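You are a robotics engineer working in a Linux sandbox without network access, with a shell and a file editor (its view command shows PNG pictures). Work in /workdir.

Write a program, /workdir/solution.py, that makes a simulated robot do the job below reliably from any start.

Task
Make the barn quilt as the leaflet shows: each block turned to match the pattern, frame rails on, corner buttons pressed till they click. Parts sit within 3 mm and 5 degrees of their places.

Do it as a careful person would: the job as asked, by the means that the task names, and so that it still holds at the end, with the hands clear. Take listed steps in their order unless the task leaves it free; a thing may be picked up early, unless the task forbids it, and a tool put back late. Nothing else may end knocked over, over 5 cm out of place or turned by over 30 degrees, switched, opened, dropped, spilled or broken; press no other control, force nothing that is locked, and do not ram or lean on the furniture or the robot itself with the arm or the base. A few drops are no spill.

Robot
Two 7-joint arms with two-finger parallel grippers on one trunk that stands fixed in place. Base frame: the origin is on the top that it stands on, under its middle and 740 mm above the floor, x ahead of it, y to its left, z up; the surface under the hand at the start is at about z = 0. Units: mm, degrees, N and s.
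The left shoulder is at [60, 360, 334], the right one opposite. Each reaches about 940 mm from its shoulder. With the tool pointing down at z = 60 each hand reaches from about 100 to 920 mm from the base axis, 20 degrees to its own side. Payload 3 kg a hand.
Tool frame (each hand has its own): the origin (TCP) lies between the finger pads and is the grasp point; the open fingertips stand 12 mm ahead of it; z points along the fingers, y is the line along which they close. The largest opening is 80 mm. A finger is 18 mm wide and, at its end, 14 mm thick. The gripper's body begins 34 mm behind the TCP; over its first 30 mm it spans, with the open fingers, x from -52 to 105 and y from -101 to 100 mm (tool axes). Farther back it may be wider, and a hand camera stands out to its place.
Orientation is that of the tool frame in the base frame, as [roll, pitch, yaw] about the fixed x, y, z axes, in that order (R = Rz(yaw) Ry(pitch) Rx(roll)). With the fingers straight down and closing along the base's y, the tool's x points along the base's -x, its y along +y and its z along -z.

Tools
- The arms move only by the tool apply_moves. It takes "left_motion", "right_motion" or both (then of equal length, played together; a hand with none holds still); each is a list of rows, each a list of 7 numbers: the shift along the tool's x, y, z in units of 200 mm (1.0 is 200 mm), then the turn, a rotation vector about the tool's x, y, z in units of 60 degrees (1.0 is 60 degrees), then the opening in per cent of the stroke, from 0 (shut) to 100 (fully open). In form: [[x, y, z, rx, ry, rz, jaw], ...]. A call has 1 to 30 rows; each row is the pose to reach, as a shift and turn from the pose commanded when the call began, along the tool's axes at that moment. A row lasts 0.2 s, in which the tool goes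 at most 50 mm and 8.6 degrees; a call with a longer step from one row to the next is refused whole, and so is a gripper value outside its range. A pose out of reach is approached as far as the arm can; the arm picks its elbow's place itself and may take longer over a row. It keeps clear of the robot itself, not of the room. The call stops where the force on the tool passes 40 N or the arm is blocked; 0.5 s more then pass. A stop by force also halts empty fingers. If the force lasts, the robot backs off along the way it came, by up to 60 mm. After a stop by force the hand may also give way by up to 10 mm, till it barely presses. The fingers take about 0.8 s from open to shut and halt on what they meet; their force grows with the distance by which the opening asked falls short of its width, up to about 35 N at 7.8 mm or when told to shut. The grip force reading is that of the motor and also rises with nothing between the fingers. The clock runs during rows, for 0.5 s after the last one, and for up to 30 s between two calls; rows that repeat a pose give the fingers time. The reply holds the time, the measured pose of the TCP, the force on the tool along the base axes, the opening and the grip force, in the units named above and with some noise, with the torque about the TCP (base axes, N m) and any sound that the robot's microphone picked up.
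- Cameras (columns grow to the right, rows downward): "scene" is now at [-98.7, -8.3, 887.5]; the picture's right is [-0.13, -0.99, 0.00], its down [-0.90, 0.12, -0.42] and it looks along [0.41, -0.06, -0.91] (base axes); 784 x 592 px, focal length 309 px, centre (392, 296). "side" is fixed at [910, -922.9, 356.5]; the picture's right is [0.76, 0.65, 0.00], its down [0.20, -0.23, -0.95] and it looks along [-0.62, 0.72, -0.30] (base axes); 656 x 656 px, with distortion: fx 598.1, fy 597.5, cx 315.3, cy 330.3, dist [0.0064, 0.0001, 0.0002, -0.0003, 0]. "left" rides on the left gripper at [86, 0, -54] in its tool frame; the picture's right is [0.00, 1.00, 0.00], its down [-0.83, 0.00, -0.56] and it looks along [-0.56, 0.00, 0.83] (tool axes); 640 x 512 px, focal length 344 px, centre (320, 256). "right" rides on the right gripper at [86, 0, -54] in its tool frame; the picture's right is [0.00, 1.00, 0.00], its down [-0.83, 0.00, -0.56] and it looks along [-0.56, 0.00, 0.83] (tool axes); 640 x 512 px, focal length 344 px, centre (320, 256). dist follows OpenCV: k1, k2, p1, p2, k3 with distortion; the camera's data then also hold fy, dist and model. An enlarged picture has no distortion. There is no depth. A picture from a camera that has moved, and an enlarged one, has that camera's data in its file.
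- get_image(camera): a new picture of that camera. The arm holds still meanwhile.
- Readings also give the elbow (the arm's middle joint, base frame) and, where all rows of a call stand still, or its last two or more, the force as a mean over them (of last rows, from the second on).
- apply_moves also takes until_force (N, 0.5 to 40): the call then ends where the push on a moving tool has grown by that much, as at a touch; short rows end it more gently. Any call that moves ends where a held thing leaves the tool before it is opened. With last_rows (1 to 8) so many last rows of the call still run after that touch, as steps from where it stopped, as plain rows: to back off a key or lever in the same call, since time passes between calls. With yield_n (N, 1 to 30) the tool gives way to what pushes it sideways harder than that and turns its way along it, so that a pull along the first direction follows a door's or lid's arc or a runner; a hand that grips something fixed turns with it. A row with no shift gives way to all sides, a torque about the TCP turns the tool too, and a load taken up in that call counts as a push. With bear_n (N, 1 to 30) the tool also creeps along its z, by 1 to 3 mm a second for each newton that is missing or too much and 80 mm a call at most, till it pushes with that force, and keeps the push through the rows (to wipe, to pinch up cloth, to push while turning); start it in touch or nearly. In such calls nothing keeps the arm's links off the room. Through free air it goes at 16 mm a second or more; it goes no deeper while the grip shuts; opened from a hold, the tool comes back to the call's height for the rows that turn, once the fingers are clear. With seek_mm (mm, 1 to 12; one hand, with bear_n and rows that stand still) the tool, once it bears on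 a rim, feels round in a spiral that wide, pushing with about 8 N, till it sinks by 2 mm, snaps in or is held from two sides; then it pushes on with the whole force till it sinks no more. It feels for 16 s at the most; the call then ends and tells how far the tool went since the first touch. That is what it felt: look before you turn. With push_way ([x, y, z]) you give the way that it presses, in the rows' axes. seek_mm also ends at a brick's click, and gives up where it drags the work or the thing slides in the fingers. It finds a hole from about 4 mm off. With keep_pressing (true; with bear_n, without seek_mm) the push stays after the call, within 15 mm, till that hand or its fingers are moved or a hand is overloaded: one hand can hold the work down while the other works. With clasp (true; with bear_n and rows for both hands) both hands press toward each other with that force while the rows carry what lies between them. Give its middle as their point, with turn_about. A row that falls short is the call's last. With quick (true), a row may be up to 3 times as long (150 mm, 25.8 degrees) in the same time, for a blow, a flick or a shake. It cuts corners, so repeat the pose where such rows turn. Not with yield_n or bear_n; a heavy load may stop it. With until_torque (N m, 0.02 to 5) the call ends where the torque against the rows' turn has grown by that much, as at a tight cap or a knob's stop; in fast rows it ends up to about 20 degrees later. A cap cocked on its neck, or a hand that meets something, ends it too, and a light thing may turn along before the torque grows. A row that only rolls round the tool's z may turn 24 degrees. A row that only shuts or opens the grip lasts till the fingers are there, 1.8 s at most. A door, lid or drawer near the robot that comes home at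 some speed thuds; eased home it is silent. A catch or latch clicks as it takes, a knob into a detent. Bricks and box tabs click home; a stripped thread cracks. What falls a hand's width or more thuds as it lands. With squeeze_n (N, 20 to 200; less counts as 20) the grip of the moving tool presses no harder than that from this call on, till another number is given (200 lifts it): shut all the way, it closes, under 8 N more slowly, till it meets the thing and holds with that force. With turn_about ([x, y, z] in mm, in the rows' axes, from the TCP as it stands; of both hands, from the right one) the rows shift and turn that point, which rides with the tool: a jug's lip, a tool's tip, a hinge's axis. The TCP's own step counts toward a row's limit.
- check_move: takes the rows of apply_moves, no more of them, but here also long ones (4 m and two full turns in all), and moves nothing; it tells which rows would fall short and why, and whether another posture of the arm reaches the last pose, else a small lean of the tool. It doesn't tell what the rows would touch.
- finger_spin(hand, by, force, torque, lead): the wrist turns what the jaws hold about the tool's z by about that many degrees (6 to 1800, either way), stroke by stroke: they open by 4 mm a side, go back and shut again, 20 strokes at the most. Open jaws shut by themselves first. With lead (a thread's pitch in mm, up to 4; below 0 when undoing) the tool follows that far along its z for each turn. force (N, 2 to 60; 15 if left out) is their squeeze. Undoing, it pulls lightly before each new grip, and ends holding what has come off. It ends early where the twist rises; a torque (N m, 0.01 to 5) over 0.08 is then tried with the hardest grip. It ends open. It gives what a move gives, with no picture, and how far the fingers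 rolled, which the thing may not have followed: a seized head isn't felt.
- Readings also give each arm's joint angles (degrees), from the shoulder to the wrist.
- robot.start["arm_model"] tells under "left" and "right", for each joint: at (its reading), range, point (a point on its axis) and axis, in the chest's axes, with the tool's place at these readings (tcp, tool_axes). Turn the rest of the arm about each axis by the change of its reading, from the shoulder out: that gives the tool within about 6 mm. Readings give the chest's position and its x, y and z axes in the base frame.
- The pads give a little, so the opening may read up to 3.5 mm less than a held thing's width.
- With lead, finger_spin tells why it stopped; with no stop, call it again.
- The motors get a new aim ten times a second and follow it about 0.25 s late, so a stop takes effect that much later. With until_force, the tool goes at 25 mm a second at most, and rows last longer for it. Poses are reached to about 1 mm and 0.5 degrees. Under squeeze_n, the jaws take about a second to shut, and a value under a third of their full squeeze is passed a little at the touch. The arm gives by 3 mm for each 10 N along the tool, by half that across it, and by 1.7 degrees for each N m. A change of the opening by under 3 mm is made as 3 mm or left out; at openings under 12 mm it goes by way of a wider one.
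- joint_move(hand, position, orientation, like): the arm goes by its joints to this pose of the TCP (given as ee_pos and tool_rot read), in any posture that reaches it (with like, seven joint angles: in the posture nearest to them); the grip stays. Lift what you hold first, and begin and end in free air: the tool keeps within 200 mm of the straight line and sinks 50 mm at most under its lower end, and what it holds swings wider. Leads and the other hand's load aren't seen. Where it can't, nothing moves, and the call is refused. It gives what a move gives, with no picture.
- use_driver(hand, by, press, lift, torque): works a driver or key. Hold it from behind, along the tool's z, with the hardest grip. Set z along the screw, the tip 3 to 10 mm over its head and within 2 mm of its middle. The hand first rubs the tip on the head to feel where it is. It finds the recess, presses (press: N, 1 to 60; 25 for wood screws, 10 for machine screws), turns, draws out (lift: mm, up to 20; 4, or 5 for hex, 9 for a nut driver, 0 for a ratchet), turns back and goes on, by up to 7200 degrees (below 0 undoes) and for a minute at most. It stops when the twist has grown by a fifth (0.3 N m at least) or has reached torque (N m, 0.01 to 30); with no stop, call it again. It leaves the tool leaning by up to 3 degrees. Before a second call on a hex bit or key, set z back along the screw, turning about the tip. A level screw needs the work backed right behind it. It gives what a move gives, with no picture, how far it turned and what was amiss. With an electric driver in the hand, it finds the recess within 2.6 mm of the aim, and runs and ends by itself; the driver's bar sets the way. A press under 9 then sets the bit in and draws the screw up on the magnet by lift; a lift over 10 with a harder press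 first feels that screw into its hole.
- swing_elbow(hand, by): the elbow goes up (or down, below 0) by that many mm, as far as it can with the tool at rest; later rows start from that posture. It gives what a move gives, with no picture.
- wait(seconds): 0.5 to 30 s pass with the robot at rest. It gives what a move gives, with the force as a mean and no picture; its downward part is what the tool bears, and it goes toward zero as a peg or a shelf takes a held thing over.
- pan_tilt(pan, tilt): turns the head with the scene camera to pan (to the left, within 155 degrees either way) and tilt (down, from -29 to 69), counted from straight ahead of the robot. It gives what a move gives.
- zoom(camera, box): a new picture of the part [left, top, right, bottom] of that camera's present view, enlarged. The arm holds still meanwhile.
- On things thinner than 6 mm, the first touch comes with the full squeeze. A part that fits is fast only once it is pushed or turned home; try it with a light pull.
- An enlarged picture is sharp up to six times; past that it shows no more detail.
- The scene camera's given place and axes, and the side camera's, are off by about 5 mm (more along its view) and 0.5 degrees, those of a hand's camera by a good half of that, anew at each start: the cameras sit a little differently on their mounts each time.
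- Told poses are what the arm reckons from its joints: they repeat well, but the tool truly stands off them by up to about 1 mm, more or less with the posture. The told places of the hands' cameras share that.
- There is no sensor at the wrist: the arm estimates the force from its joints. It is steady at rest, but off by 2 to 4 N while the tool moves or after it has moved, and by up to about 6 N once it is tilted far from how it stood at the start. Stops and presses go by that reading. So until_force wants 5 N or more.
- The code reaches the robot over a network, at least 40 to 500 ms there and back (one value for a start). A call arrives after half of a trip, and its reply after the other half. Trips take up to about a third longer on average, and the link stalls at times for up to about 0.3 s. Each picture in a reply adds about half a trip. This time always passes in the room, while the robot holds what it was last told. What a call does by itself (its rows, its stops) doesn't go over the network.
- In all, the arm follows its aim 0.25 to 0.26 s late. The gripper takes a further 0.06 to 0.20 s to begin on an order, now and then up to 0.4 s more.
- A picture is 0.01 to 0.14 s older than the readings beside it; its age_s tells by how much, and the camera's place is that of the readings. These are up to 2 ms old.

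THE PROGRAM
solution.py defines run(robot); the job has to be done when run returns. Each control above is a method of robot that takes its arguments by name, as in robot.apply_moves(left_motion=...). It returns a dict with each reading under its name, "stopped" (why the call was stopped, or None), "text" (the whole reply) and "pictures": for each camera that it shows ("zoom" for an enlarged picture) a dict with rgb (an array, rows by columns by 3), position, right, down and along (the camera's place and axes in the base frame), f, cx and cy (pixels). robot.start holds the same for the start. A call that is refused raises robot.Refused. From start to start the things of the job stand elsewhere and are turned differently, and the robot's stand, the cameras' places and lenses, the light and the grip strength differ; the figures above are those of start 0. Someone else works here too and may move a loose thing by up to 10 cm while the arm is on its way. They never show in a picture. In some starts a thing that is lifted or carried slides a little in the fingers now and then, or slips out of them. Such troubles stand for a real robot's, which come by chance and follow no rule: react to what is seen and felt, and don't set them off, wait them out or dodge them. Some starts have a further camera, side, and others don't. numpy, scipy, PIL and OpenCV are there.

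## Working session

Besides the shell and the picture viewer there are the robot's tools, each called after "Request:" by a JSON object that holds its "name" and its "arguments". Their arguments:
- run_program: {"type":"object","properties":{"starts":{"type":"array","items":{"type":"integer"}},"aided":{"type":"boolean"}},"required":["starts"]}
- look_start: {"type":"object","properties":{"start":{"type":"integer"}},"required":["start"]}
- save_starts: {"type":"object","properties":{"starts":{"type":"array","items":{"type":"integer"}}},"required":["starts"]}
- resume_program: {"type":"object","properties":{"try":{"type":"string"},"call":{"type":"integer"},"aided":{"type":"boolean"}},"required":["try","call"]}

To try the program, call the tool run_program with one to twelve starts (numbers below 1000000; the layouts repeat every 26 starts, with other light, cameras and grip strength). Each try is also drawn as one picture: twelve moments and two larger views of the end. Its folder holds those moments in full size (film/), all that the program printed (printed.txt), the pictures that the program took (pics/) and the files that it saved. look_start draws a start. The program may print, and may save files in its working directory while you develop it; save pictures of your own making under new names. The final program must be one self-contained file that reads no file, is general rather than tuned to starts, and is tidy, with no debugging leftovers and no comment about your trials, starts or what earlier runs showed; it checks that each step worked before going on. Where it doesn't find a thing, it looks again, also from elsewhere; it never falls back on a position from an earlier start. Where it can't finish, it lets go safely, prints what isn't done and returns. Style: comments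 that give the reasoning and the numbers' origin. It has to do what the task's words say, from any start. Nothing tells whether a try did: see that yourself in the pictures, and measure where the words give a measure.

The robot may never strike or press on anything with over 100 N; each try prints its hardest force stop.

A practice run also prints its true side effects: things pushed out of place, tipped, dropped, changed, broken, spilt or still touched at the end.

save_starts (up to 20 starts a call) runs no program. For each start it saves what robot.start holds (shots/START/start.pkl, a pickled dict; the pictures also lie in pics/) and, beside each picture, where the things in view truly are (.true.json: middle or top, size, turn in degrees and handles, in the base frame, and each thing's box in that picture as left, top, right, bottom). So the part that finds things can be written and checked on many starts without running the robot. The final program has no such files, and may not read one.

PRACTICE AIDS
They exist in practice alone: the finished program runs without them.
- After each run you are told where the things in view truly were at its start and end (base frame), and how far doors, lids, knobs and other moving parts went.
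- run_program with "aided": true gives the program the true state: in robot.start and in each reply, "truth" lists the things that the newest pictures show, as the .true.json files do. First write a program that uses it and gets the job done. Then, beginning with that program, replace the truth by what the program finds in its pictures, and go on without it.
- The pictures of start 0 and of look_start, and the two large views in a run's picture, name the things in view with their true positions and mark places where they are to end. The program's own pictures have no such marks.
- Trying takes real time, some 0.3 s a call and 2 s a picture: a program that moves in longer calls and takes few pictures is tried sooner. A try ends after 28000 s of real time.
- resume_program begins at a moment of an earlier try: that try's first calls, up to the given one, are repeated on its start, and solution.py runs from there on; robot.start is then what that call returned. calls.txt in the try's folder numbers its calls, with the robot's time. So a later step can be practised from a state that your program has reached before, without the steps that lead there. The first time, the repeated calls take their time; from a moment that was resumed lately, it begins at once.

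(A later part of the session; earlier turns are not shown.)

```bash
cd /workdir; cat > /tmp/e3.py <<'EOF'
exec(open('/workdir/dev/sub.py').read())
sub('h_map.py','''        where the arm that builds (hand) has easy reach; those near the part come first."""''','''        where the arm that builds (hand) has easy reach and the mast doesn't bar the way to the
        board; those near the part come first."""''')
sub('h_map.py','''        spots = spots[(radius > 310) & (radius < 660) & (self.room.clearance(spots + [0, 0, 100]) > 125)]''','''        spots = spots[(radius > 310) & (radius < 660) & (spots[:, 0] > 100) & (self.room.clearance(spots + [0, 0, 100]) > 125)]''')
EOF
python /tmp/e3.py; bash dev/par.sh 1 14;  cat > /tmp/t11.py <<'EOF'
exec(open('/workdir/dev/sim.py').read().split("if __name__")[0])
np.set_printoptions(suppress=True,precision=0,linewidth=200)
job,a=snap(1,5)
_r=Motion.route
def route(m,s,g):
    r=_r(m,s,g);print('route',s,g,None if r is None else len(r),tool_at(m.hand,g)[:3,3],why(m,g,EMPTY_FINGERS),m.in_free_air(g)[-3:]);return r
Motion.route=route
try: _step(job,*a)
except Setback as e: print(e)
EOF
python /tmp/t11.py | cut -c1-200 | grep -v -E "miss|held|share|press|down"
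```

```text
1 OK t=591 cpu=41 e=0.5    
14 OK t=680 cpu=50 e=0.4   SLIDE, Rb, Rr, Rc 
route [  47.   -9.  -17. -166.   18.  152.  -82.] [ 50. -18.   0. -75.   0.  57.   0.] 1 [282. -95. 731.] {} [664. 108. 160.]
route [-50. -18.   0. -75.   0.  57.   0.] [ -54.   31.   -5. -100.   -7.  126.  -99.] 2 [ 374. -204.  161.] {} [ 93. 426. 404.]
route [ -54.   31.   -5. -100.   -7.  126.  -99.] [ -70.   29.    6. -104.    9.  130.   25.] 1 [ 362. -208.  161.] {} [ 93. 414. 396.]
route [ -70.   29.    6. -104.    9.  130.   25.] [ -62.   24.    0. -116.    0.  150.  133.] 1 [ 363. -198.  161.] {} [ 93. 362. 368.]
route [ -62.   24.    0. -116.    0.  150.  133.] [ -84.   17.   -9. -136.  -25.  162. -160.] 1 [  38. -180.  122.] {} [ 53. 270. 333.]
209 s: a blue striped block is in place
```

```bash
cd /workdir; timeout 570 bash dev/par.sh 4 6 7 9 10 11 12 13 15 16 17 18 19 20 21 22 23 24 25
```

```text
4 OK t=598 cpu=36 e=0.5   SLIDE, Rf 
6 OK t=622 cpu=41 e=0.5   Rc, SLIDE, Rf 
7 OK t=597 cpu=35 e=0.4   Rb, Rf 
9 OK t=757 cpu=65 e=0.6   SLIDE, Rb, Rb, Rb, Rb, #10 no blue striped block can be reach, Rb, Rr 
10 OK t=663 cpu=44 e=0.4   Rb, Rr, SLIDE, Rf 
11 OK t=686 cpu=48 e=0.6   Rr, Rr, SLIDE, Rb, Rf 
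12 OK t=671 cpu=45 e=0.5  ['short'] Rc, SLIDE, #7 right hand fell short of its aim: , Rr, Rf 
13 OK t=706 cpu=44 e=0.4 (-10.9, 387, {'loadroom': (-10,)}, ['travel', 'swing', 'joint_move', 'call', 'joint_move'], [78, -3, 1, -166, 99, 143, 70], [-50, -18, 0, -75, 0, 57, 0])  Rc, SLIDE, Ry, Rb, Rr 
16 OK t=645 cpu=36 e=0.6   #3 right arm can't go planned way, Rb, Rb 
15 FAIL12 t=867 cpu=82 e=0.6   Ry, Rr, Rr, SLIDE, Rb, Rf, Rf, Rf, Rf, Rf, Rf, #24 no frame rail can be reached, Rf, #26 thing is not where it was 
17 OK t=638 cpu=30 e=0.4   SLIDE, Rb, #15 right arm can't go planned way, Rf 
18 OK t=677 cpu=28 e=1.1   Rb, Rb, Rb, #16 right arm can't go planned way, Rf 
20 OK t=589 cpu=27 e=0.5   Rb 
19 OK t=625 cpu=37 e=0.4   SLIDE, Rb 
22 OK t=693 cpu=47 e=0.6   Rr, Rr, SLIDE, Rr, #17 thing is not where it was, Rf 
21 OK t=839 cpu=54 e=0.5   Ry, Rb, Rr, Rr, SLIDE, #10 right arm can't go planned way, Rb, Rr, Rf 
24 OK t=665 cpu=37 e=0.7   Rr, Rr, SLIDE, Rb 
23 OK t=753 cpu=54 e=1.2  ['short'] SLIDE, #4 right hand fell short of its aim: , Rb, Rb, Rb, Rr, Rr, Rb 
25 OK t=671 cpu=36 e=0.5   Rf, SLIDE, Rb 
```

```bash
cd /workdir; cat > /tmp/t11.py <<'EOF'
exec(open('/workdir/dev/sim.py').read().split("if __name__")[0])
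np.set_printoptions(suppress=True,precision=0,linewidth=200)
for i,ns,k in ((15,range(18,27),RAIL),(9,range(6,13),STRIPED)):
  for n in ns:
    job,a=snap(i,n);print(i,n,job.idle,[(*np.int32(p.T[:2,3]).tolist(),int(yaw_of(p.T))) for p in job.map.parts if p.kind is k],'board',job.map.board.T[:2,3],int(yaw_of(job.map.board.T)),[np.int32((job.map.board.T@p.on_board)[:2,3]).tolist() for p in job.map.board.open_places(k)],{h:len(r) for h,r in job.rig.refused.items()})
job,a=snap(15,24);b=job.map.board;m=job.motion('right');print(serves(m,b.T,b.open_places(RAIL)),job.parking)
for pl in b.open_places(RAIL):
    G=list(part_grasps(Part(RAIL,np.eye(4)),False));P=shift(z=10)@b.T@pl.on_board@np.array([g for g,c in G]);tags=[(int(heading(T)),int(lean_of(T@FINGERS_DOWN)),np.int32(T[:3,3]).tolist(),c) for T,(g,c) in zip(P,G)]
    best(m,P,finger_points(34)[::2],tags,5)
    q,c=m.descend(first_guess('right',P,0),P,finger_points(34)[::2]);print([(tags[k],round(c[k],1),q[k]) for k in np.argsort(c)[:3]])
q=np.array([78, -3, 1, -166, 99, 143, 70.]);job,a=snap(13,3);m=job.motion('right');T=tool_at('right',q)
for w in (0,30,80):
    P=apply(T,finger_points(w));c=m.room.clearance(P);print(w,c.min(),P[c.argmin()])
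print(m.room.clearance(apply(T,EMPTY_FINGERS)).min(),EMPTY_FINGERS)
EOF
python /tmp/t11.py | cut -c1-330
```

```text
15 18 0 [(197, -435, 2), (150, -554, -2)] board [ 298. -131.] -21 [[329, -49], [379, -162]] {'left': 0, 'right': 0}
15 19 1 [(150, -554, -2), (398, -642, 2)] board [ 298. -131.] -21 [[329, -49], [379, -162]] {'left': 0, 'right': 0}
15 20 2 [(398, -642, 2), (167, -691, -2)] board [ 298. -131.] -21 [[329, -49], [379, -162]] {'left': 0, 'right': 0}
15 21 3 [(167, -691, -2), (528, -761, 1)] board [ 298. -131.] -21 [[329, -49], [379, -162]] {'left': 0, 'right': 0}
15 22 4 [(528, -761, 1), (388, 68, -2)] board [ 298. -131.] -21 [[329, -49], [379, -162]] {'left': 0, 'right': 0}
15 23 0 [(528, -761, 1)] board [ 298. -131.] -21 [[379, -162]] {'left': 0, 'right': 0}
15 24 1 [(468, -631, 1)] board [ 298. -131.] -21 [[379, -162]] {'left': 0, 'right': 0}
15 25 2 [(468, -628, 2)] board [ 298. -131.] -21 [[379, -162]] {'left': 0, 'right': 0}
15 26 3 [(498, -762, 2)] board [ 298. -131.] -21 [[379, -162]] {'left': 0, 'right': 0}
9 6 1 [(15, -167, -165), (88, 30, -134), (153, 142, 125)] board [ 367. -218.] -27 [[389, -173], [322, -194], [343, -262]] {'left': 0, 'right': 0}
9 7 0 [(15, -167, -165), (89, 30, -134)] board [ 367. -218.] -27 [[323, -194], [344, -261]] {'left': 0, 'right': 0}
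9 8 1 [(89, 30, -134), (373, -657, 144)] board [ 367. -218.] -27 [[323, -194], [344, -261]] {'left': 0, 'right': 0}
9 9 0 [(89, 30, -134)] board [ 367. -217.] -27 [[343, -261]] {'left': 0, 'right': 0}
9 10 1 [(193, 262, 125)] board [ 367. -217.] -27 [[343, -261]] {'left': 0, 'right': 0}
9 11 2 [(192, 262, 125)] board [ 367. -217.] -27 [[343, -261]] {'left': 0, 'right': 0}
9 12 3 [(123, 192, 125)] board [ 367. -217.] -27 [[343, -261]] {'left': 0, 'right': 0}
True {'left': array([-50., -18.,   0., -75.,   0.,  57.,   0.]), 'right': array([ 25., -18.,   0., -75.,   0.,  57.,   0.])}
    right (-111, 14, [367, -192, 48], 8.12) -45 24 [  45   13   -6 -155  100  170   95] {}
    right (-111, 29, [367, -192, 49], 10.12) -45 24 [  24   11    4 -156  121  158   65] {}
    right (68, 11, [367, -192, 48], 9.12) -45 23 [  50   13  -10 -156   90  171  -73] {}
    right (-111, 14, [367, -192, 44], 2.7199999999999998) -45 22 [  43   14   -5 -154  102  171   93] {}
    right (-111, 29, [367, -192, 45], 4.72) -45 22 [  22   12    5 -155  122  158   63] {}
[((-111, 14, [373, -177, 44], 1.88), np.float64(0.0), array([ -21.,   26.,   56., -160.,   60.,  194.,  125.])), ((68, 14, [367, -192, 44], 2.7199999999999998), np.float64(0.0), array([  42.,   13.,  -11., -155.,  -16.,  155.,   22.])), ((68, 0, [367, -192, 47], 7.119999999999999), np.float64(0.0), array([  29.,   11.,    0., -1
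0 -10.272624030366945 [ 64. -22.  96.]
30 -4.227046039634615 [ 68.  -6. 102.]
80 8.319251272870844 [ 84.  13. 102.]
1.323317752882815 [[ -9.  15.  12.]
 [ -9.  22.   4.]
 [ -9.  29.  -6.]
 [  0.  22.  12.]
 [  0.  29.   4.]
 [  9.  15.  -6.]
 [  9.  29.  12.]
 [-11.  45. -30.]
 [ -9. -15.   4.]
 [ -9. -22.  -6.]
 [  0. -15.  12.]
 [  0. -22.   4.]
 [  0. -29.  -6.]
 [  9. -22.  12.]
 [  9. -29.   4.]
 [ 11. -29. -30.]]
```

```bash
cd /workdir; cat > /tmp/t12.py <<'EOF'
exec(open('/workdir/dev/sim.py').read().split("if __name__")[0])
np.set_printoptions(suppress=True,precision=0,linewidth=200)
import collections
def dbg(i,n,hand='right'):
    job,(kind,)=snap(i,n);board=job.map.board;C=collections.Counter();ex=[]
    _f=Motion.follow;_d=Motion.descend
    def follow(m,q,paths,load):
        r=_f(m,q,paths,load);caller=traceback.extract_stack()[-2].name;C[caller,r is not None]+=1
        if r is None and caller=='carry' and len(paths)==1 and len(ex)<5:
            p=q;least=np.minimum(m.gaps(q,load)-2,0)
            for k,T in enumerate(paths[0]):
                p2,ok=reach(m.hand,p[None],T[None],6);g=m.gaps(p2[0],load)
                if not ok[0] or np.abs(p2-p).max()>=25 or not (g>least).all(): ex.append((k,len(paths[0]),ok[0],np.int32(q).tolist(),np.int32(p2[0]).tolist(),np.int32(T[:3,3]).tolist(),why(m,p2[0],load),int(g[-1-len(m.refused)])));break
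                p=p2[0]
        return r
    def descend(m,g,e,l):
        q,c=_d(m,g,e,l);C['ends']+=len(c);C['ok']+=int((c<np.inf).sum());C['easy']+=int((c<2.5).sum());return q,c
    Motion.follow=follow;Motion.descend=descend
    goals=[(board.T@place.on_board@T,0,place) for place in board.open_places(kind) for T in kind.turns]
    p=job.plan(hand,job.map.loose(kind),goals,False);Motion.follow=_f;Motion.descend=_d
    print(i,n,p is not None,dict(C))
    for e in ex: print('    ',*e)
for a in sys.argv[1:]: dbg(*map(int,a.split(':')))
EOF
python /tmp/t12.py 15:18 15:21 15:24 9:10 9:12 | cut -c1-330
```

```text
15 18 False {'ends': 256, 'ok': 206, 'easy': 147, ('way_out', False): 12}
15 21 False {'ends': 592, 'ok': 550, 'easy': 445, ('way_out', True): 24, ('carry', False): 48}
     7 26 True [-40, 40, 0, -110, 0, 150, 2] [-26, 26, 5, -126, -5, 152, 7] [574, -556, 70] {'room': (-13, [514, -454, 277])} 142
     6 30 True [-40, 40, 0, -110, 0, 150, 2] [-31, 29, 7, -120, -7, 149, -5] [589, -589, 70] {'room': (-2, [531, -485, 277])} 171
     6 30 True [-40, 40, 0, -110, 0, 150, 2] [-24, 29, 0, -120, 0, 150, 24] [589, -589, 70] {'room': (-9, [539, -481, 277])} 170
     7 25 True [-41, 39, 0, -112, 0, 151, 1] [-27, 24, 5, -129, -5, 154, 6] [559, -553, 70] {'room': (-2, [499, -451, 277])} 127
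     7 30 True [-41, 39, 0, -112, 0, 151, 1] [-31, 27, 9, -124, -8, 151, -8] [583, -563, 70] {'room': (-12, [519, -463, 277])} 154
15 24 False {'ends': 160, 'ok': 148, 'easy': 92, ('way_out', True): 12, ('carry', False): 24}
     4 20 True [-33, 27, 0, -136, 0, 164, 9] [-26, 17, 4, -142, -3, 160, 11] [496, -531, 70] {'room': (-3, [478, -461, 132])} 119
     5 19 True [-34, 26, 0, -139, 0, 165, 8] [-24, 15, 5, -146, -4, 162, 11] [485, -494, 70] {'room': (-20, [461, -426, 132])} 117
     4 20 True [-32, 28, 0, -134, 0, 163, 10] [-24, 18, 3, -140, -3, 159, 12] [512, -526, 70] {'room': (-10, [494, -457, 132])} 119
     4 20 True [-24, 29, -6, -128, -8, 144, 19] [-17, 20, -2, -133, -12, 140, 21] [496, -531, 72] {'room': (-13, [501, -455, 161])} 122
     5 19 True [-35, 25, 0, -141, 0, 167, 7] [-25, 13, 5, -149, -4, 163, 9] [471, -499, 70] {'room': (-6, [446, -432, 132])} 118
9 10 False {'ends': 10, 'ok': 10, 'easy': 4, ('way_out', True): 4, ('carry', False): 8}
     3 23 True [44, 46, 32, -116, 27, 173, 137] [32, 36, 35, -121, 24, 158, 125] [251, 203, 73] {'room': (-14, [300, 159, 107])} 165
     3 24 True [46, 46, 31, -115, 27, 173, 138] [33, 37, 35, -120, 24, 159, 127] [245, 213, 73] {'room': (-9, [293, 169, 185])} 170
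     3 23 True [44, 45, 32, -117, 28, 173, 137] [32, 36, 35, -122, 24, 158, 125] [251, 203, 77] {'room': (-13, [300, 159, 111])} 164
     3 24 True [46, 45, 31, -115, 28, 172, 138] [33, 36, 35, -120, 24, 158, 127] [245, 213, 77] {'room': (-7, [293, 169, 189])} 170
9 12 True {'ends': 18, 'ok': 18, 'easy': 8, ('way_out', True): 8, ('carry', False): 13, ('carry', True): 1}
     26 37 True [70, 33, 12, -128, 10, 170, -10] [119, 28, -66, -158, 45, 159, 114] [357, -153, 72] {} -3
     4 22 True [39, 44, 42, -131, 33, 186, 134] [19, 31, 46, -136, 23, 161, 118] [212, 130, 73] {'room': (-3, [291, 162, 153])} 92
     6 22 True [83, 33, 0, -123, 0, 157, 2] [61, 19, 4, -139, -3, 158, -44] [260, 81, 70] {'room': (-7, [287, 148, 132])} 119
     26 37 True [68, 33, 12, -130, 10, 170, -11] [120, 28, -66, -157, 45, 158, 115] [357, -146, 72] {} -5
     6 21 True [82, 33, 0, -125, 0, 158, 2] [59, 18, 4, -141, -3, 159, -47] [266, 70, 70] {'room': (-7, [290, 138, 132])} 118
```

```bash
cd /workdir; cat > /tmp/e4.py <<'EOF'
exec(open('/workdir/dev/sub.py').read())
sub('f_plan.py','np.maximum(300 * (0.42 - swing), 5 * (q[..., 3:4] + 155))','np.maximum(300 * (0.47 - swing), 5 * (q[..., 3:4] + 161))')
sub('f_plan.py','''EMPTY_HAND, EMPTY_FINGERS = hand_points(AJAR), finger_points(AJAR)[::4]
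''','''EMPTY_HAND = hand_points(AJAR)
EMPTY_FINGERS = np.r_[lattice((-12, 12), (-32, -11, 11, 32), (FINGERTIP + 4, -8)), lattice((-12, 12), (-45, 45), [-30])]      # ajar or shut
''')
sub('f_plan.py','''        """Up from start to A, level to B and down to end: directly, or else with the turn of the
        wrist made at some point in the open.  Gives what follow gives."""
        spin = q[6] - self.swung(q, A, B)[6]
        middle = (A[:3, 3] + B[:3, 3]) / 2
        vias = [shift(*middle + offset) for offset in lattice(*[(0, 130, -130, 260, -260)] * 2, [0])]
        vias = sorted((V for V in vias if 260 < self.polar(V)[0] < 680), key=lambda V: gap(A, V) + gap(V, B))
        detours = []
        for via in vias[:10]:
            way = self.arc(A, via, 0)
            way += self.arc(way[-1], via, spin)
            detours.append(way + self.arc(way[-1], B, 0))
        for ways in ([self.arc(A, B, spin)], detours):
            found = ways and self.follow(q, [between(start, A) + way + along(way[-1], [B, end]) for way in ways], load)
            if found:
                return found
        return None
''','''        """Up from start to A, level to B and down to end.  If the direct arc is barred, the wrist
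        is turned at some point in the open, or the arm sweeps round at another radius with the
        wrist turned before or after.  Gives what follow gives."""
        spin = q[6] - self.swung(q, A, B)[6]
        middle = (A[:3, 3] + B[:3, 3]) / 2
        vias = [shift(*middle + offset) for offset in lattice(*[(0, 130, -130, 260, -260)] * 2, [0])]
        vias = sorted((V for V in vias if 260 < self.polar(V)[0] < 680), key=lambda V: gap(A, V) + gap(V, B))
        detours = [[(via, 0), (via, spin), (B, 0)] for via in vias[:10]]
        for radius, first in itertools.product((430, 360, 300, 250), (0, spin)):
            out, back = (flat(*SHOULDERS[self.hand], self.polar(T)[1]) @ shift(radius) for T in (A, B))
            detours.append([(out, first), (back, 0), (B, spin - first)])
        for routes in ([[(B, spin)]], detours):
            ways = [between(start, A) for _ in routes]
            for way, legs in zip(ways, routes):
                for toward, leg_spin in legs:
                    way += self.arc(way[-1], toward, leg_spin)
                way += along(way[-1], [B, end])
            found = self.follow(q, ways, load)
            if found:
                return found
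        return None
''')
sub('h_map.py','''        board; those near the part come first."""''','''        board; those near the part and the board come first."""''')
sub('h_map.py','''        chosen = []
        for spot in spots[np.argsort(np.linalg.norm(spots - part.T[:3, 3], axis=1))]:
            if len(chosen) < 12 and all(np.linalg.norm(spot - other) > 55 for other in chosen):
                chosen.append(spot)
        return [(flat(*spot[:2], yaw_of(part.T) + spin) @ rest, gap(shift(*spot), part.T) / 100 + abs(spin) / 60 + cost, None)
                for spot in chosen for spin in (0, 50, -50, 100, -100, 150, -150) for rest, cost in part.rests()]''','''        costs = np.linalg.norm(spots - part.T[:3, 3], axis=1) / 100 + np.linalg.norm(spots - self.board.T[:3, 3], axis=1) / 150
        chosen = []
        for k in np.argsort(costs):
            if len(chosen) < 12 and (np.linalg.norm(spots[chosen] - spots[k], axis=1) > 55).all():
                chosen.append(k)
        return [(flat(*spots[k, :2], yaw_of(part.T) + spin) @ rest, costs[k] + abs(spin) / 60 + cost, None)
                for k in chosen for spin in (0, 50, -50, 100, -100, 150, -150) for rest, cost in part.rests()]''')
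sub('i_job.py','goals = [(plan.thing.T, 1.5, None)] + self.map.free_spots(part, self.main, ())','goals = [(plan.thing.T, 3, None)] + self.map.free_spots(part, self.main, ())')
EOF
python /tmp/e4.py; timeout 570 bash dev/par.sh 15 9 13 5 1 8 21 23 12 3
```

```text
9 OK t=713 cpu=66 e=0.8   SLIDE, Rb, Rb, Rb, Rb 
15 OK t=771 cpu=74 e=0.6   Ry, Rr, Rr, SLIDE, Rb, Rf, Rf 
13 OK t=695 cpu=65 e=0.4   Rc, SLIDE, Ry, Rb, Rr 
5 OK t=690 cpu=62 e=0.5   Rf, Rf, Rc, SLIDE, Rb 
1 OK t=597 cpu=45 e=0.5   #5 right arm can't go planned way, Rb 
8 OK t=634 cpu=50 e=0.5   SLIDE, Rb, Rc 
21 OK t=812 cpu=61 e=0.4   Ry, Rb, Rr, Rr, SLIDE, Rb, Rr, Rf 
23 OK t=660 cpu=50 e=0.7  ['short'] SLIDE, #4 right hand fell short of its aim: , Rb, Rb 
12 OK t=670 cpu=51 e=0.5  ['short'] Rc, SLIDE, #7 right hand fell short of its aim: , Rr, Rf 
3 OK t=730 cpu=52 e=0.9   SLIDE, Rb, #8 board is not where it was, Rr, #9 board is not where it was, Rr, #10 board is not where it was, Rr, Rf 
```

```bash
cd /workdir; cat > /tmp/t13.py <<'EOF'
exec(open('/workdir/dev/sim.py').read().split("if __name__")[0])
job,a=snap(3,8);_t=Map.track_board
def tb(m,view):
    try: return _t(m,view)
    except Setback:
        print([f.name for f in traceback.extract_stack()[-4:-1]],m.board.T[:2,3],job.rig.robot.board.T[:2,3],view.T[:3,3])
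        l=view.labels_at(apply(m.board.T,BOARD_FACE));print(np.bincount(l))
        im=edges=canvas(view);draw(im,view,apply(m.board.T,SLAB));sheet([im,canvas(view,True)],2,'/tmp/o.png');raise
Map.track_board=tb
try: _step(job,*a)
except Setback as e: print(e)
EOF
python /tmp/t13.py | grep -v -E "miss|held|share|press|down"
```

```text
[ 5  5 11  6  0 11  0 43]
the board is not where it was
```

View /tmp/o.png

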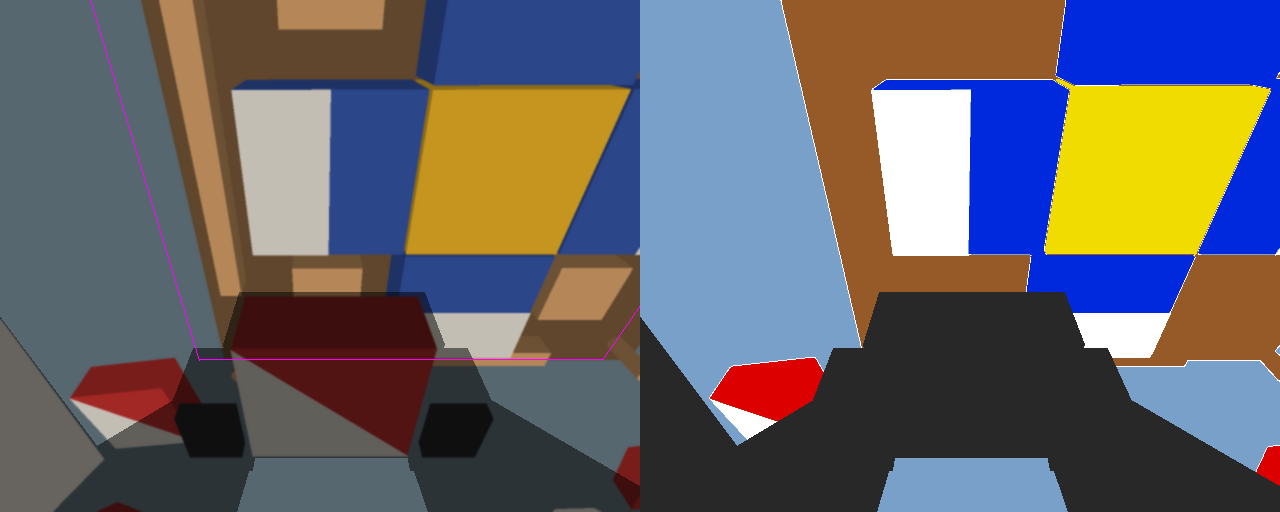

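```bash
cd /workdir; cat > /tmp/t13.py <<'EOF'
exec(open('/workdir/dev/sim.py').read().split("if __name__")[0])
np.set_printoptions(precision=1,legacy='1.25')
job,a=snap(3,8);_t=Map.track_board;ims=[];_fb=find_board
def find_board(view,board,area):
    f=_fb(view,board,area);print('   find_board',f and (f.T[:3,3],round(yaw_of(f.T),1),f.share,f.count));return f
def tb(m,view):
    b0=m.board.T;tr=job.rig.robot.board.T
    try: f=_t(m,view)
    except Setback: f='lost'
    print('TB',[f.name for f in traceback.extract_stack()[-3:-1]],b0[:2,3]-tr[:2,3],m.board.T[:2,3]-tr[:2,3],round(yaw_of(m.board.T)-yaw_of(tr),1),f if f in(None,'lost') else (f.share,f.count,f.spread[:3]))
    im=edges_pic(view,m.board.T,m.board.pieces(view),6);ims.append(im)
    if f=='lost': raise Setback('x')
    return f
Map.track_board=tb
try: _step(job,*a)
except Setback as e: print(e)
sheet(ims[-4:],2,'/tmp/o.png')
EOF
python /tmp/t13.py | grep -E "TB|find_b"
```

```text
TB ['take', 'look'] [-0.  -0.4] [-0.4 -0.2] 89.9 (0.9950248756218906, 200, array([0.1, 0.1, 0.3]))Traceback (most recent call last):
  File "/tmp/t13.py", line 15, in <module>
    try: _step(job,*a)
         ~~~~~^^^^^^^^
  File "/workdir/dev/_all.py", line 2252, in step
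    if self.place_one(hand, kind) or any(self.move_aside(hand, part) for part in self.map.loose(kind)):
       ~~~~~~~~~~~~~~^^^^^^^^^^^^
  File "/workdir/dev/_all.py", line 2170, in place_one
    plan = self.take(lambda: self.plan(hand, self.map.loose(kind), [
        (board.T @ place.on_board @ T, 0, place) for place in board.open_places(kind) for T in kind.turns], False))
  File "/workdir/dev/_all.py", line 1899, in take
    self.look(hand)
    ~~~~~~~~~^^^^^^
  File "/workdir/dev/_all.py", line 1766, in look
    fit = self.map.track_board(view)
  File "/tmp/t13.py", line 11, in tb
    im=edges_pic(view,m.board.T,m.board.pieces(view),6);ims.append(im)
       ^^^^^^^^^
NameError: name 'edges_pic' is not defined
```

View /tmp/o.png

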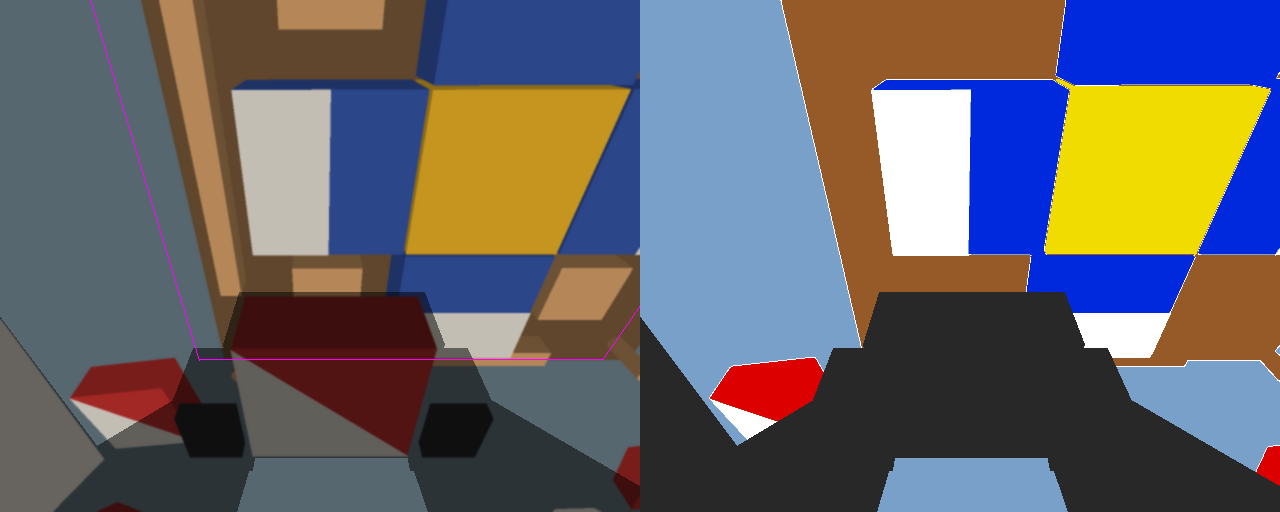

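```bash
cd /workdir; python - <<'EOF'
s=open('/workdir/dev/real.py').read();a=s.index('def edges_pic');b=s.index('def fine_board')
open('/workdir/dev/diag.py','a').write(s[a:b])
EOF
python /tmp/t13.py | grep -E "TB|find_b"
```

```text
TB ['take', 'look'] [-0.  -0.4] [-0.4 -0.2] 89.9 (0.9950248756218906, 200, array([0.1, 0.1, 0.3]))
TB ['take', 'look'] [-0.4 -0.2] [12.5 -1.4] 90.0 (0.7712418300653595, 118, array([0.2, 0.1, 0.4]))
   find_board None
TB ['line_up', 'measure_held'] [12.5 -1.4] [12.5 -1.4] 90.0 lost
```

View /tmp/o.png

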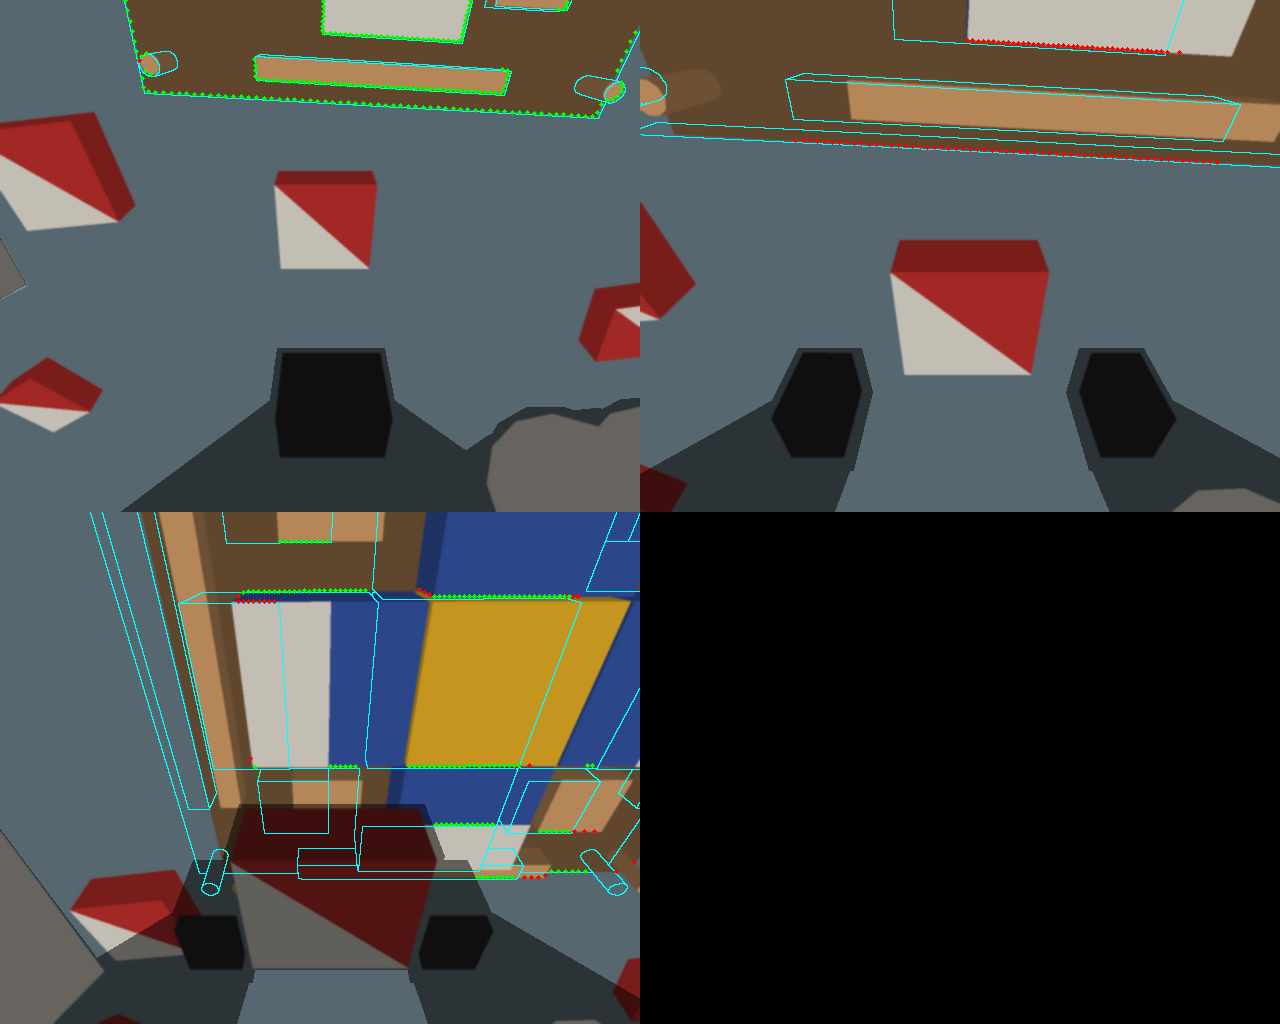

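```bash
cd /workdir; cat dev/t_board.py; grep -h "^\[[0-9]*\] miss" runs/012_start3[134]/log.txt runs/012_start43/log.txt | grep -o "(0\.[0-9]*" | tr -d '(' | python -c "
import sys,numpy as np;a=np.array([float(x) for x in sys.stdin]);print(len(a),np.percentile(a,[0,2,10,25,50,75,90]).round(2))"
```

```text
exec(open('/workdir/dev/real.py').read())
np.set_printoptions(legacy='1.25');rng=np.random.default_rng(0)
for name in sys.argv[1:]:
    R=Run(name);R.calib();res=[];t0=time.time();none=0
    for i in R.pics(30):
        w=R.reading(i)['right_width']
        if R.L[i][1]['camera']!='right' or not R.L[i-1][0]=='wait': continue
        b=fine_board(R,i);tool=R.tool(i)
        if b is None or gap(tool,b.T)>135 or tool[2,3]>100 or not (21<w<25 or 46<w<50) or R.L[i-2][1]['right_motion'][-1][6]>0: continue
        v=R.view(i);k=STRIPED if w>40 else RAIL;true=b.T
        held=[t for t in R.truth(i) if t['name'] in NAME and t['foot_top_z'][0]>25]
        if held: t=held[0];v.hide(apply(flat(*t['centre'][:2],t['yaw'],t['foot_top_z'][0]),NAME[t['name']].corners*[1.1,1.1,1]))
        elif w<25: v.hide(apply(tool,box_corners(16,14,-5,34)))
        M=Map(room_of(int(name[9:])%26));M.board=b;M.hide_fixtures(v);E=[]
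        for k in range(2):
            b.T=true@flat(*rng.uniform(-2.5,2.5,2),rng.uniform(-1,1));f=M.track_board(v)
            if f: P=np.r_[tool[:2,3],0][None];E.append([*(apply(levelled(f.T)@inverse(true),P)-P)[0,:2],wrap(yaw_of(f.T)-yaw_of(true)),f.T[2,3],f.share,i])
        res+=E;none+=2-len(E)
    res=np.array(res);d=np.hypot(*(res[:,:2]-np.median(res[:,:2],0)).T)
    print(name,len(res),'none',none,'med',np.median(res[:,:5],0),'sd',res[:,:4].std(0),'minshare',res[:,4].min().round(2),'worst',[(int(res[k,5]),round(d[k],1),round(res[k,4],2)) for k in np.argsort(-d)[:4]],round(time.time()-t0))
138 [0.59 0.63 0.73 0.77 0.81 0.85 0.89]
```

```bash
cd /workdir; cat > dev/t_board2.py <<'EOF'
exec(open('/workdir/dev/real.py').read())
np.set_printoptions(legacy='1.25');rng=np.random.default_rng(0)
import collections
C=collections.Counter();bad=[];cv2.setNumThreads(1);t0=time.time()
for name in sys.argv[1:]:
    R=Run(name);R.calib()
    for i in R.pics(30,520)[::2]:
        w=R.reading(i)['right_width']
        if R.L[i][1]['camera']!='right' or not R.L[i-1][0]=='wait': continue
        b=fine_board(R,i);tool=R.tool(i)
        if b is None: continue
        v=R.view(i);true=b.T
        held=[t for t in R.truth(i) if t['name'] in NAME and t['foot_top_z'][0]>25]
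        if held: t=held[0];v.hide(apply(flat(*t['centre'][:2],t['yaw'],t['foot_top_z'][0]),NAME[t['name']].corners*[1.1,1.1,1]))
        elif 21<w<25: v.hide(apply(tool,box_corners(16,14,-5,34)))
        M=Map(room_of(int(name[9:])%26));M.board=b;M.hide_fixtures(v)
        close=gap(tool,true)<135 and tool[2,3]<100 and (21<w<25 or 46<w<50);seen=(v.labels_at(apply(true,BOARD_FACE))!=UNSEEN).sum()
        if seen<8: continue
        for tag,r,yw in (('small',rng.uniform(0,2),.7),('mid',rng.uniform(3,14),2),('large',rng.uniform(20,100),15)):
            b.T=b0=true@flat(*(r*turn(2,rng.uniform(0,360))[:2,0]),rng.uniform(-yw,yw))
            try:
                f=M.track_board(v);P=np.r_[tool[:2,3] if close else true[:2,3],0][None];e=np.linalg.norm(apply(b.T@inverse(true),P)-P)
                res='none' if not f else 'good' if e<(2 if close else 3) else 'WRONG'
                if res=='WRONG' or tag=='small' and close and not f: bad.append((name[-2:],i,tag,close,int(seen),round(r),round(e,1),f and round(f.share,2)))
            except Setback: res='lost'
            C['close' if close else 'far' if seen>=18 else 'strip',tag,res]+=1
for k in sorted(C): print(*k,C[k])
print(bad,round(time.time()-t0))
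EOF
(python dev/t_board2.py 012_start31 012_start33 012_start43 010_start2 > /tmp/b_old.txt 2>&1 &) ; sleep 3
cat > /tmp/e5.py <<'EOF'
exec(open('/workdir/dev/sub.py').read())
s=open('/workdir/src/h_map.py').read();a=s.index('    def track_board');b=s.index('    def observe')
s=s[:a]+'''    def track_board(self, view):
        """Measure the board anew if the view shows it.  Gives the fit, with its height, or None.
        Its long edges fit in wrong poses too, so it counts as moved only if that fits much better."""
        board = self.board

        def face_shows(T, label):
            return (view.labels_at(apply(T, BOARD_FACE)) == label).sum()

        in_view = len(BOARD_FACE) - face_shows(board.T, UNSEEN)
        gone = face_shows(board.T, TABLE) > 3
        if gap(view.T, board.T) > SIGHT or in_view < (8 if gone else 18):
            return None
        pieces, prior = board.pieces(view), doubt([4, 4, 1], [0.2, 0.2, 2])
        fits = [Fit([view], board.T, pieces, prior, (3, 1.5))]
        if fits[0].share < 0.75 or gone:
            fits += [Fit([view], board.T @ shift(*offset), pieces, prior) for offset in circle(9, 0, sides=6)]
            fits.append(find_board(view, board, self.area_near(board.T[:3, 3], 160)))
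        fit = max((fit for fit in fits if fit and fit.share > 0.5 and fit.count > 20 and face_shows(fit.T, TABLE) < 3),
                  key=lambda fit: fit.share + 0.1 * (fit is fits[0]), default=None)
        if fit is None and gone:
            self.stale = True
            raise Setback("the board is not where it was")
        if fit is None or fit.spread[:2].max() > 1.5:
            return None
        board.T = levelled(fit.T)
        return fit

'''+s[b:]
open('/workdir/src/h_map.py','w').write(s)
sub('d_vision.py','''    scores, yaws = best_turns(view, np.r_[BOARD_FACE, around], table, centres, yaw_of(board.T) + np.arange(-45, 45, 5.0))
    k = scores.argmax()
    fit = Fit([view], flat(*centres[k, :2], yaws[k]), board.pieces(view), doubt([10, 10, 2], [0.3, 0.3, 5]), (10, 6, 3, 1.5))
    return fit if scores[k] > 0.35 and fit.share > 0.35 else None''','''    scores, yaws = best_turns(view, np.vstack(points), np.vstack(tables), centres, yaw_of(board.T) + np.arange(-45, 45, 5.0))
    k = scores.argmax()
    guess = flat(*centres[k, :2], yaws[k])
    in_view = (view.labels_at(apply(guess, np.vstack(points))) != UNSEEN).mean()
    fit = Fit([view], guess, board.pieces(view), doubt([10, 10, 2], [0.3, 0.3, 5]), (10, 6, 3, 1.5))
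    return fit if scores[k] > max(0.15, 0.45 * in_view) and fit.share > 0.35 else None''')
sub('d_vision.py','''    bare = not any(place.filled for place in board.places)
    table = np.r_[votes(len(BOARD_FACE), others=-1.0 if bare else 1.0, wood=1.0, table=-1.0),
                  votes(len(around), wood=-1.0, table=1.0)]
''','''    filled = [place for place in board.places if place.filled]
    points = [BOARD_FACE, around]
    tables = [votes(len(BOARD_FACE), others=1.0 if filled else -1.0, wood=1.0, table=-1.0), votes(len(around), wood=-1.0, table=1.0)]
    for place in filled:
        some = slice(0, len(place.kind.top), 4)
        points.append(apply(place.on_board, place.kind.top[some]))
        tables.append(pattern(place.kind)[1][some])
''')
EOF
python /tmp/e5.py; python dev/t_board2.py 012_start31 012_start33 012_start43 010_start2 > /tmp/b_new.txt 2>&1; paste <(grep -v '^\[' /tmp/b_old.txt) <(grep -v '^\[' /tmp/b_new.txt) | column -t -s $'\t'; grep '^\[' /tmp/b_old.txt | cut -c1-1500;  grep '^\[' /tmp/b_new.txt | cut -c1-1500
```

```text
[('31', 76, 'mid', True, 39, 13, 7.6, 0.57), ('31', 279, 'mid', True, 19, 12, 5.1, 0.52), ('31', 438, 'small', True, 26, 1, 2.5, 0.81), ('43', 265, 'mid', True, 39, 10, 4.3, 0.52), ('43', 318, 'mid', True, 19, 10, 6.2, 0.52), ('t2', 70, 'large', True, 51, 66, 49.8, 0.66), ('t2', 121, 'mid', True, 47, 14, 10.3, 0.53), ('t2', 121, 'large', True, 47, 72, 10.2, 0.53)] 41
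[('31', 438, 'small', True, 26, 1, 2.5, 0.8), ('31', 438, 'mid', True, 26, 12, 2.5, 0.81), ('31', 520, 'small', True, 11, 1, 1.1, None), ('t2', 70, 'large', True, 51, 66, 49.8, 0.66)] 91bash: column: command not found
```

```bash
cd /workdir; wc -l src/*.py; echo; cat /tmp/b_old.txt | head -40; echo ------; cat /tmp/b_new.txt | head -40
```

```text
   122 src/a_base.py
   204 src/b_kit.py
   150 src/c_arm.py
   415 src/d_vision.py
   132 src/e_room.py
   364 src/f_plan.py
   131 src/g_rig.py
   174 src/h_map.py
   636 src/i_job.py
  2328 total

close large WRONG 2
close large good 22
close large lost 23
close large none 10
close mid WRONG 5
close mid good 45
close mid lost 3
close mid none 4
close small WRONG 1
close small good 56
far large good 39
far large lost 6
far large none 10
far mid good 46
far mid lost 1
far mid none 8
far small good 48
far small none 7
strip large lost 8
strip large none 7
strip mid good 10
strip mid lost 1
strip mid none 4
strip small good 12
strip small none 3
[('31', 76, 'mid', True, 39, 13, 7.6, 0.57), ('31', 279, 'mid', True, 19, 12, 5.1, 0.52), ('31', 438, 'small', True, 26, 1, 2.5, 0.81), ('43', 265, 'mid', True, 39, 10, 4.3, 0.52), ('43', 318, 'mid', True, 19, 10, 6.2, 0.52), ('t2', 70, 'large', True, 51, 66, 49.8, 0.66), ('t2', 121, 'mid', True, 47, 14, 10.3, 0.53), ('t2', 121, 'large', True, 47, 72, 10.2, 0.53)] 41
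------
close large WRONG 1
close large good 31
close large lost 16
close large none 9
close mid WRONG 1
close mid good 55
close mid none 1
close small WRONG 1
close small good 55
close small none 1
far large good 41
far large lost 4
far large none 10
far mid good 48
far mid none 7
far small good 48
far small none 7
strip large good 1
strip large lost 7
strip large none 7
strip mid good 3
strip mid lost 1
strip mid none 11
strip small none 15
[('31', 438, 'small', True, 26, 1, 2.5, 0.8), ('31', 438, 'mid', True, 26, 12, 2.5, 0.81), ('31', 520, 'small', True, 11, 1, 1.1, None), ('t2', 70, 'large', True, 51, 66, 49.8, 0.66)] 91
```

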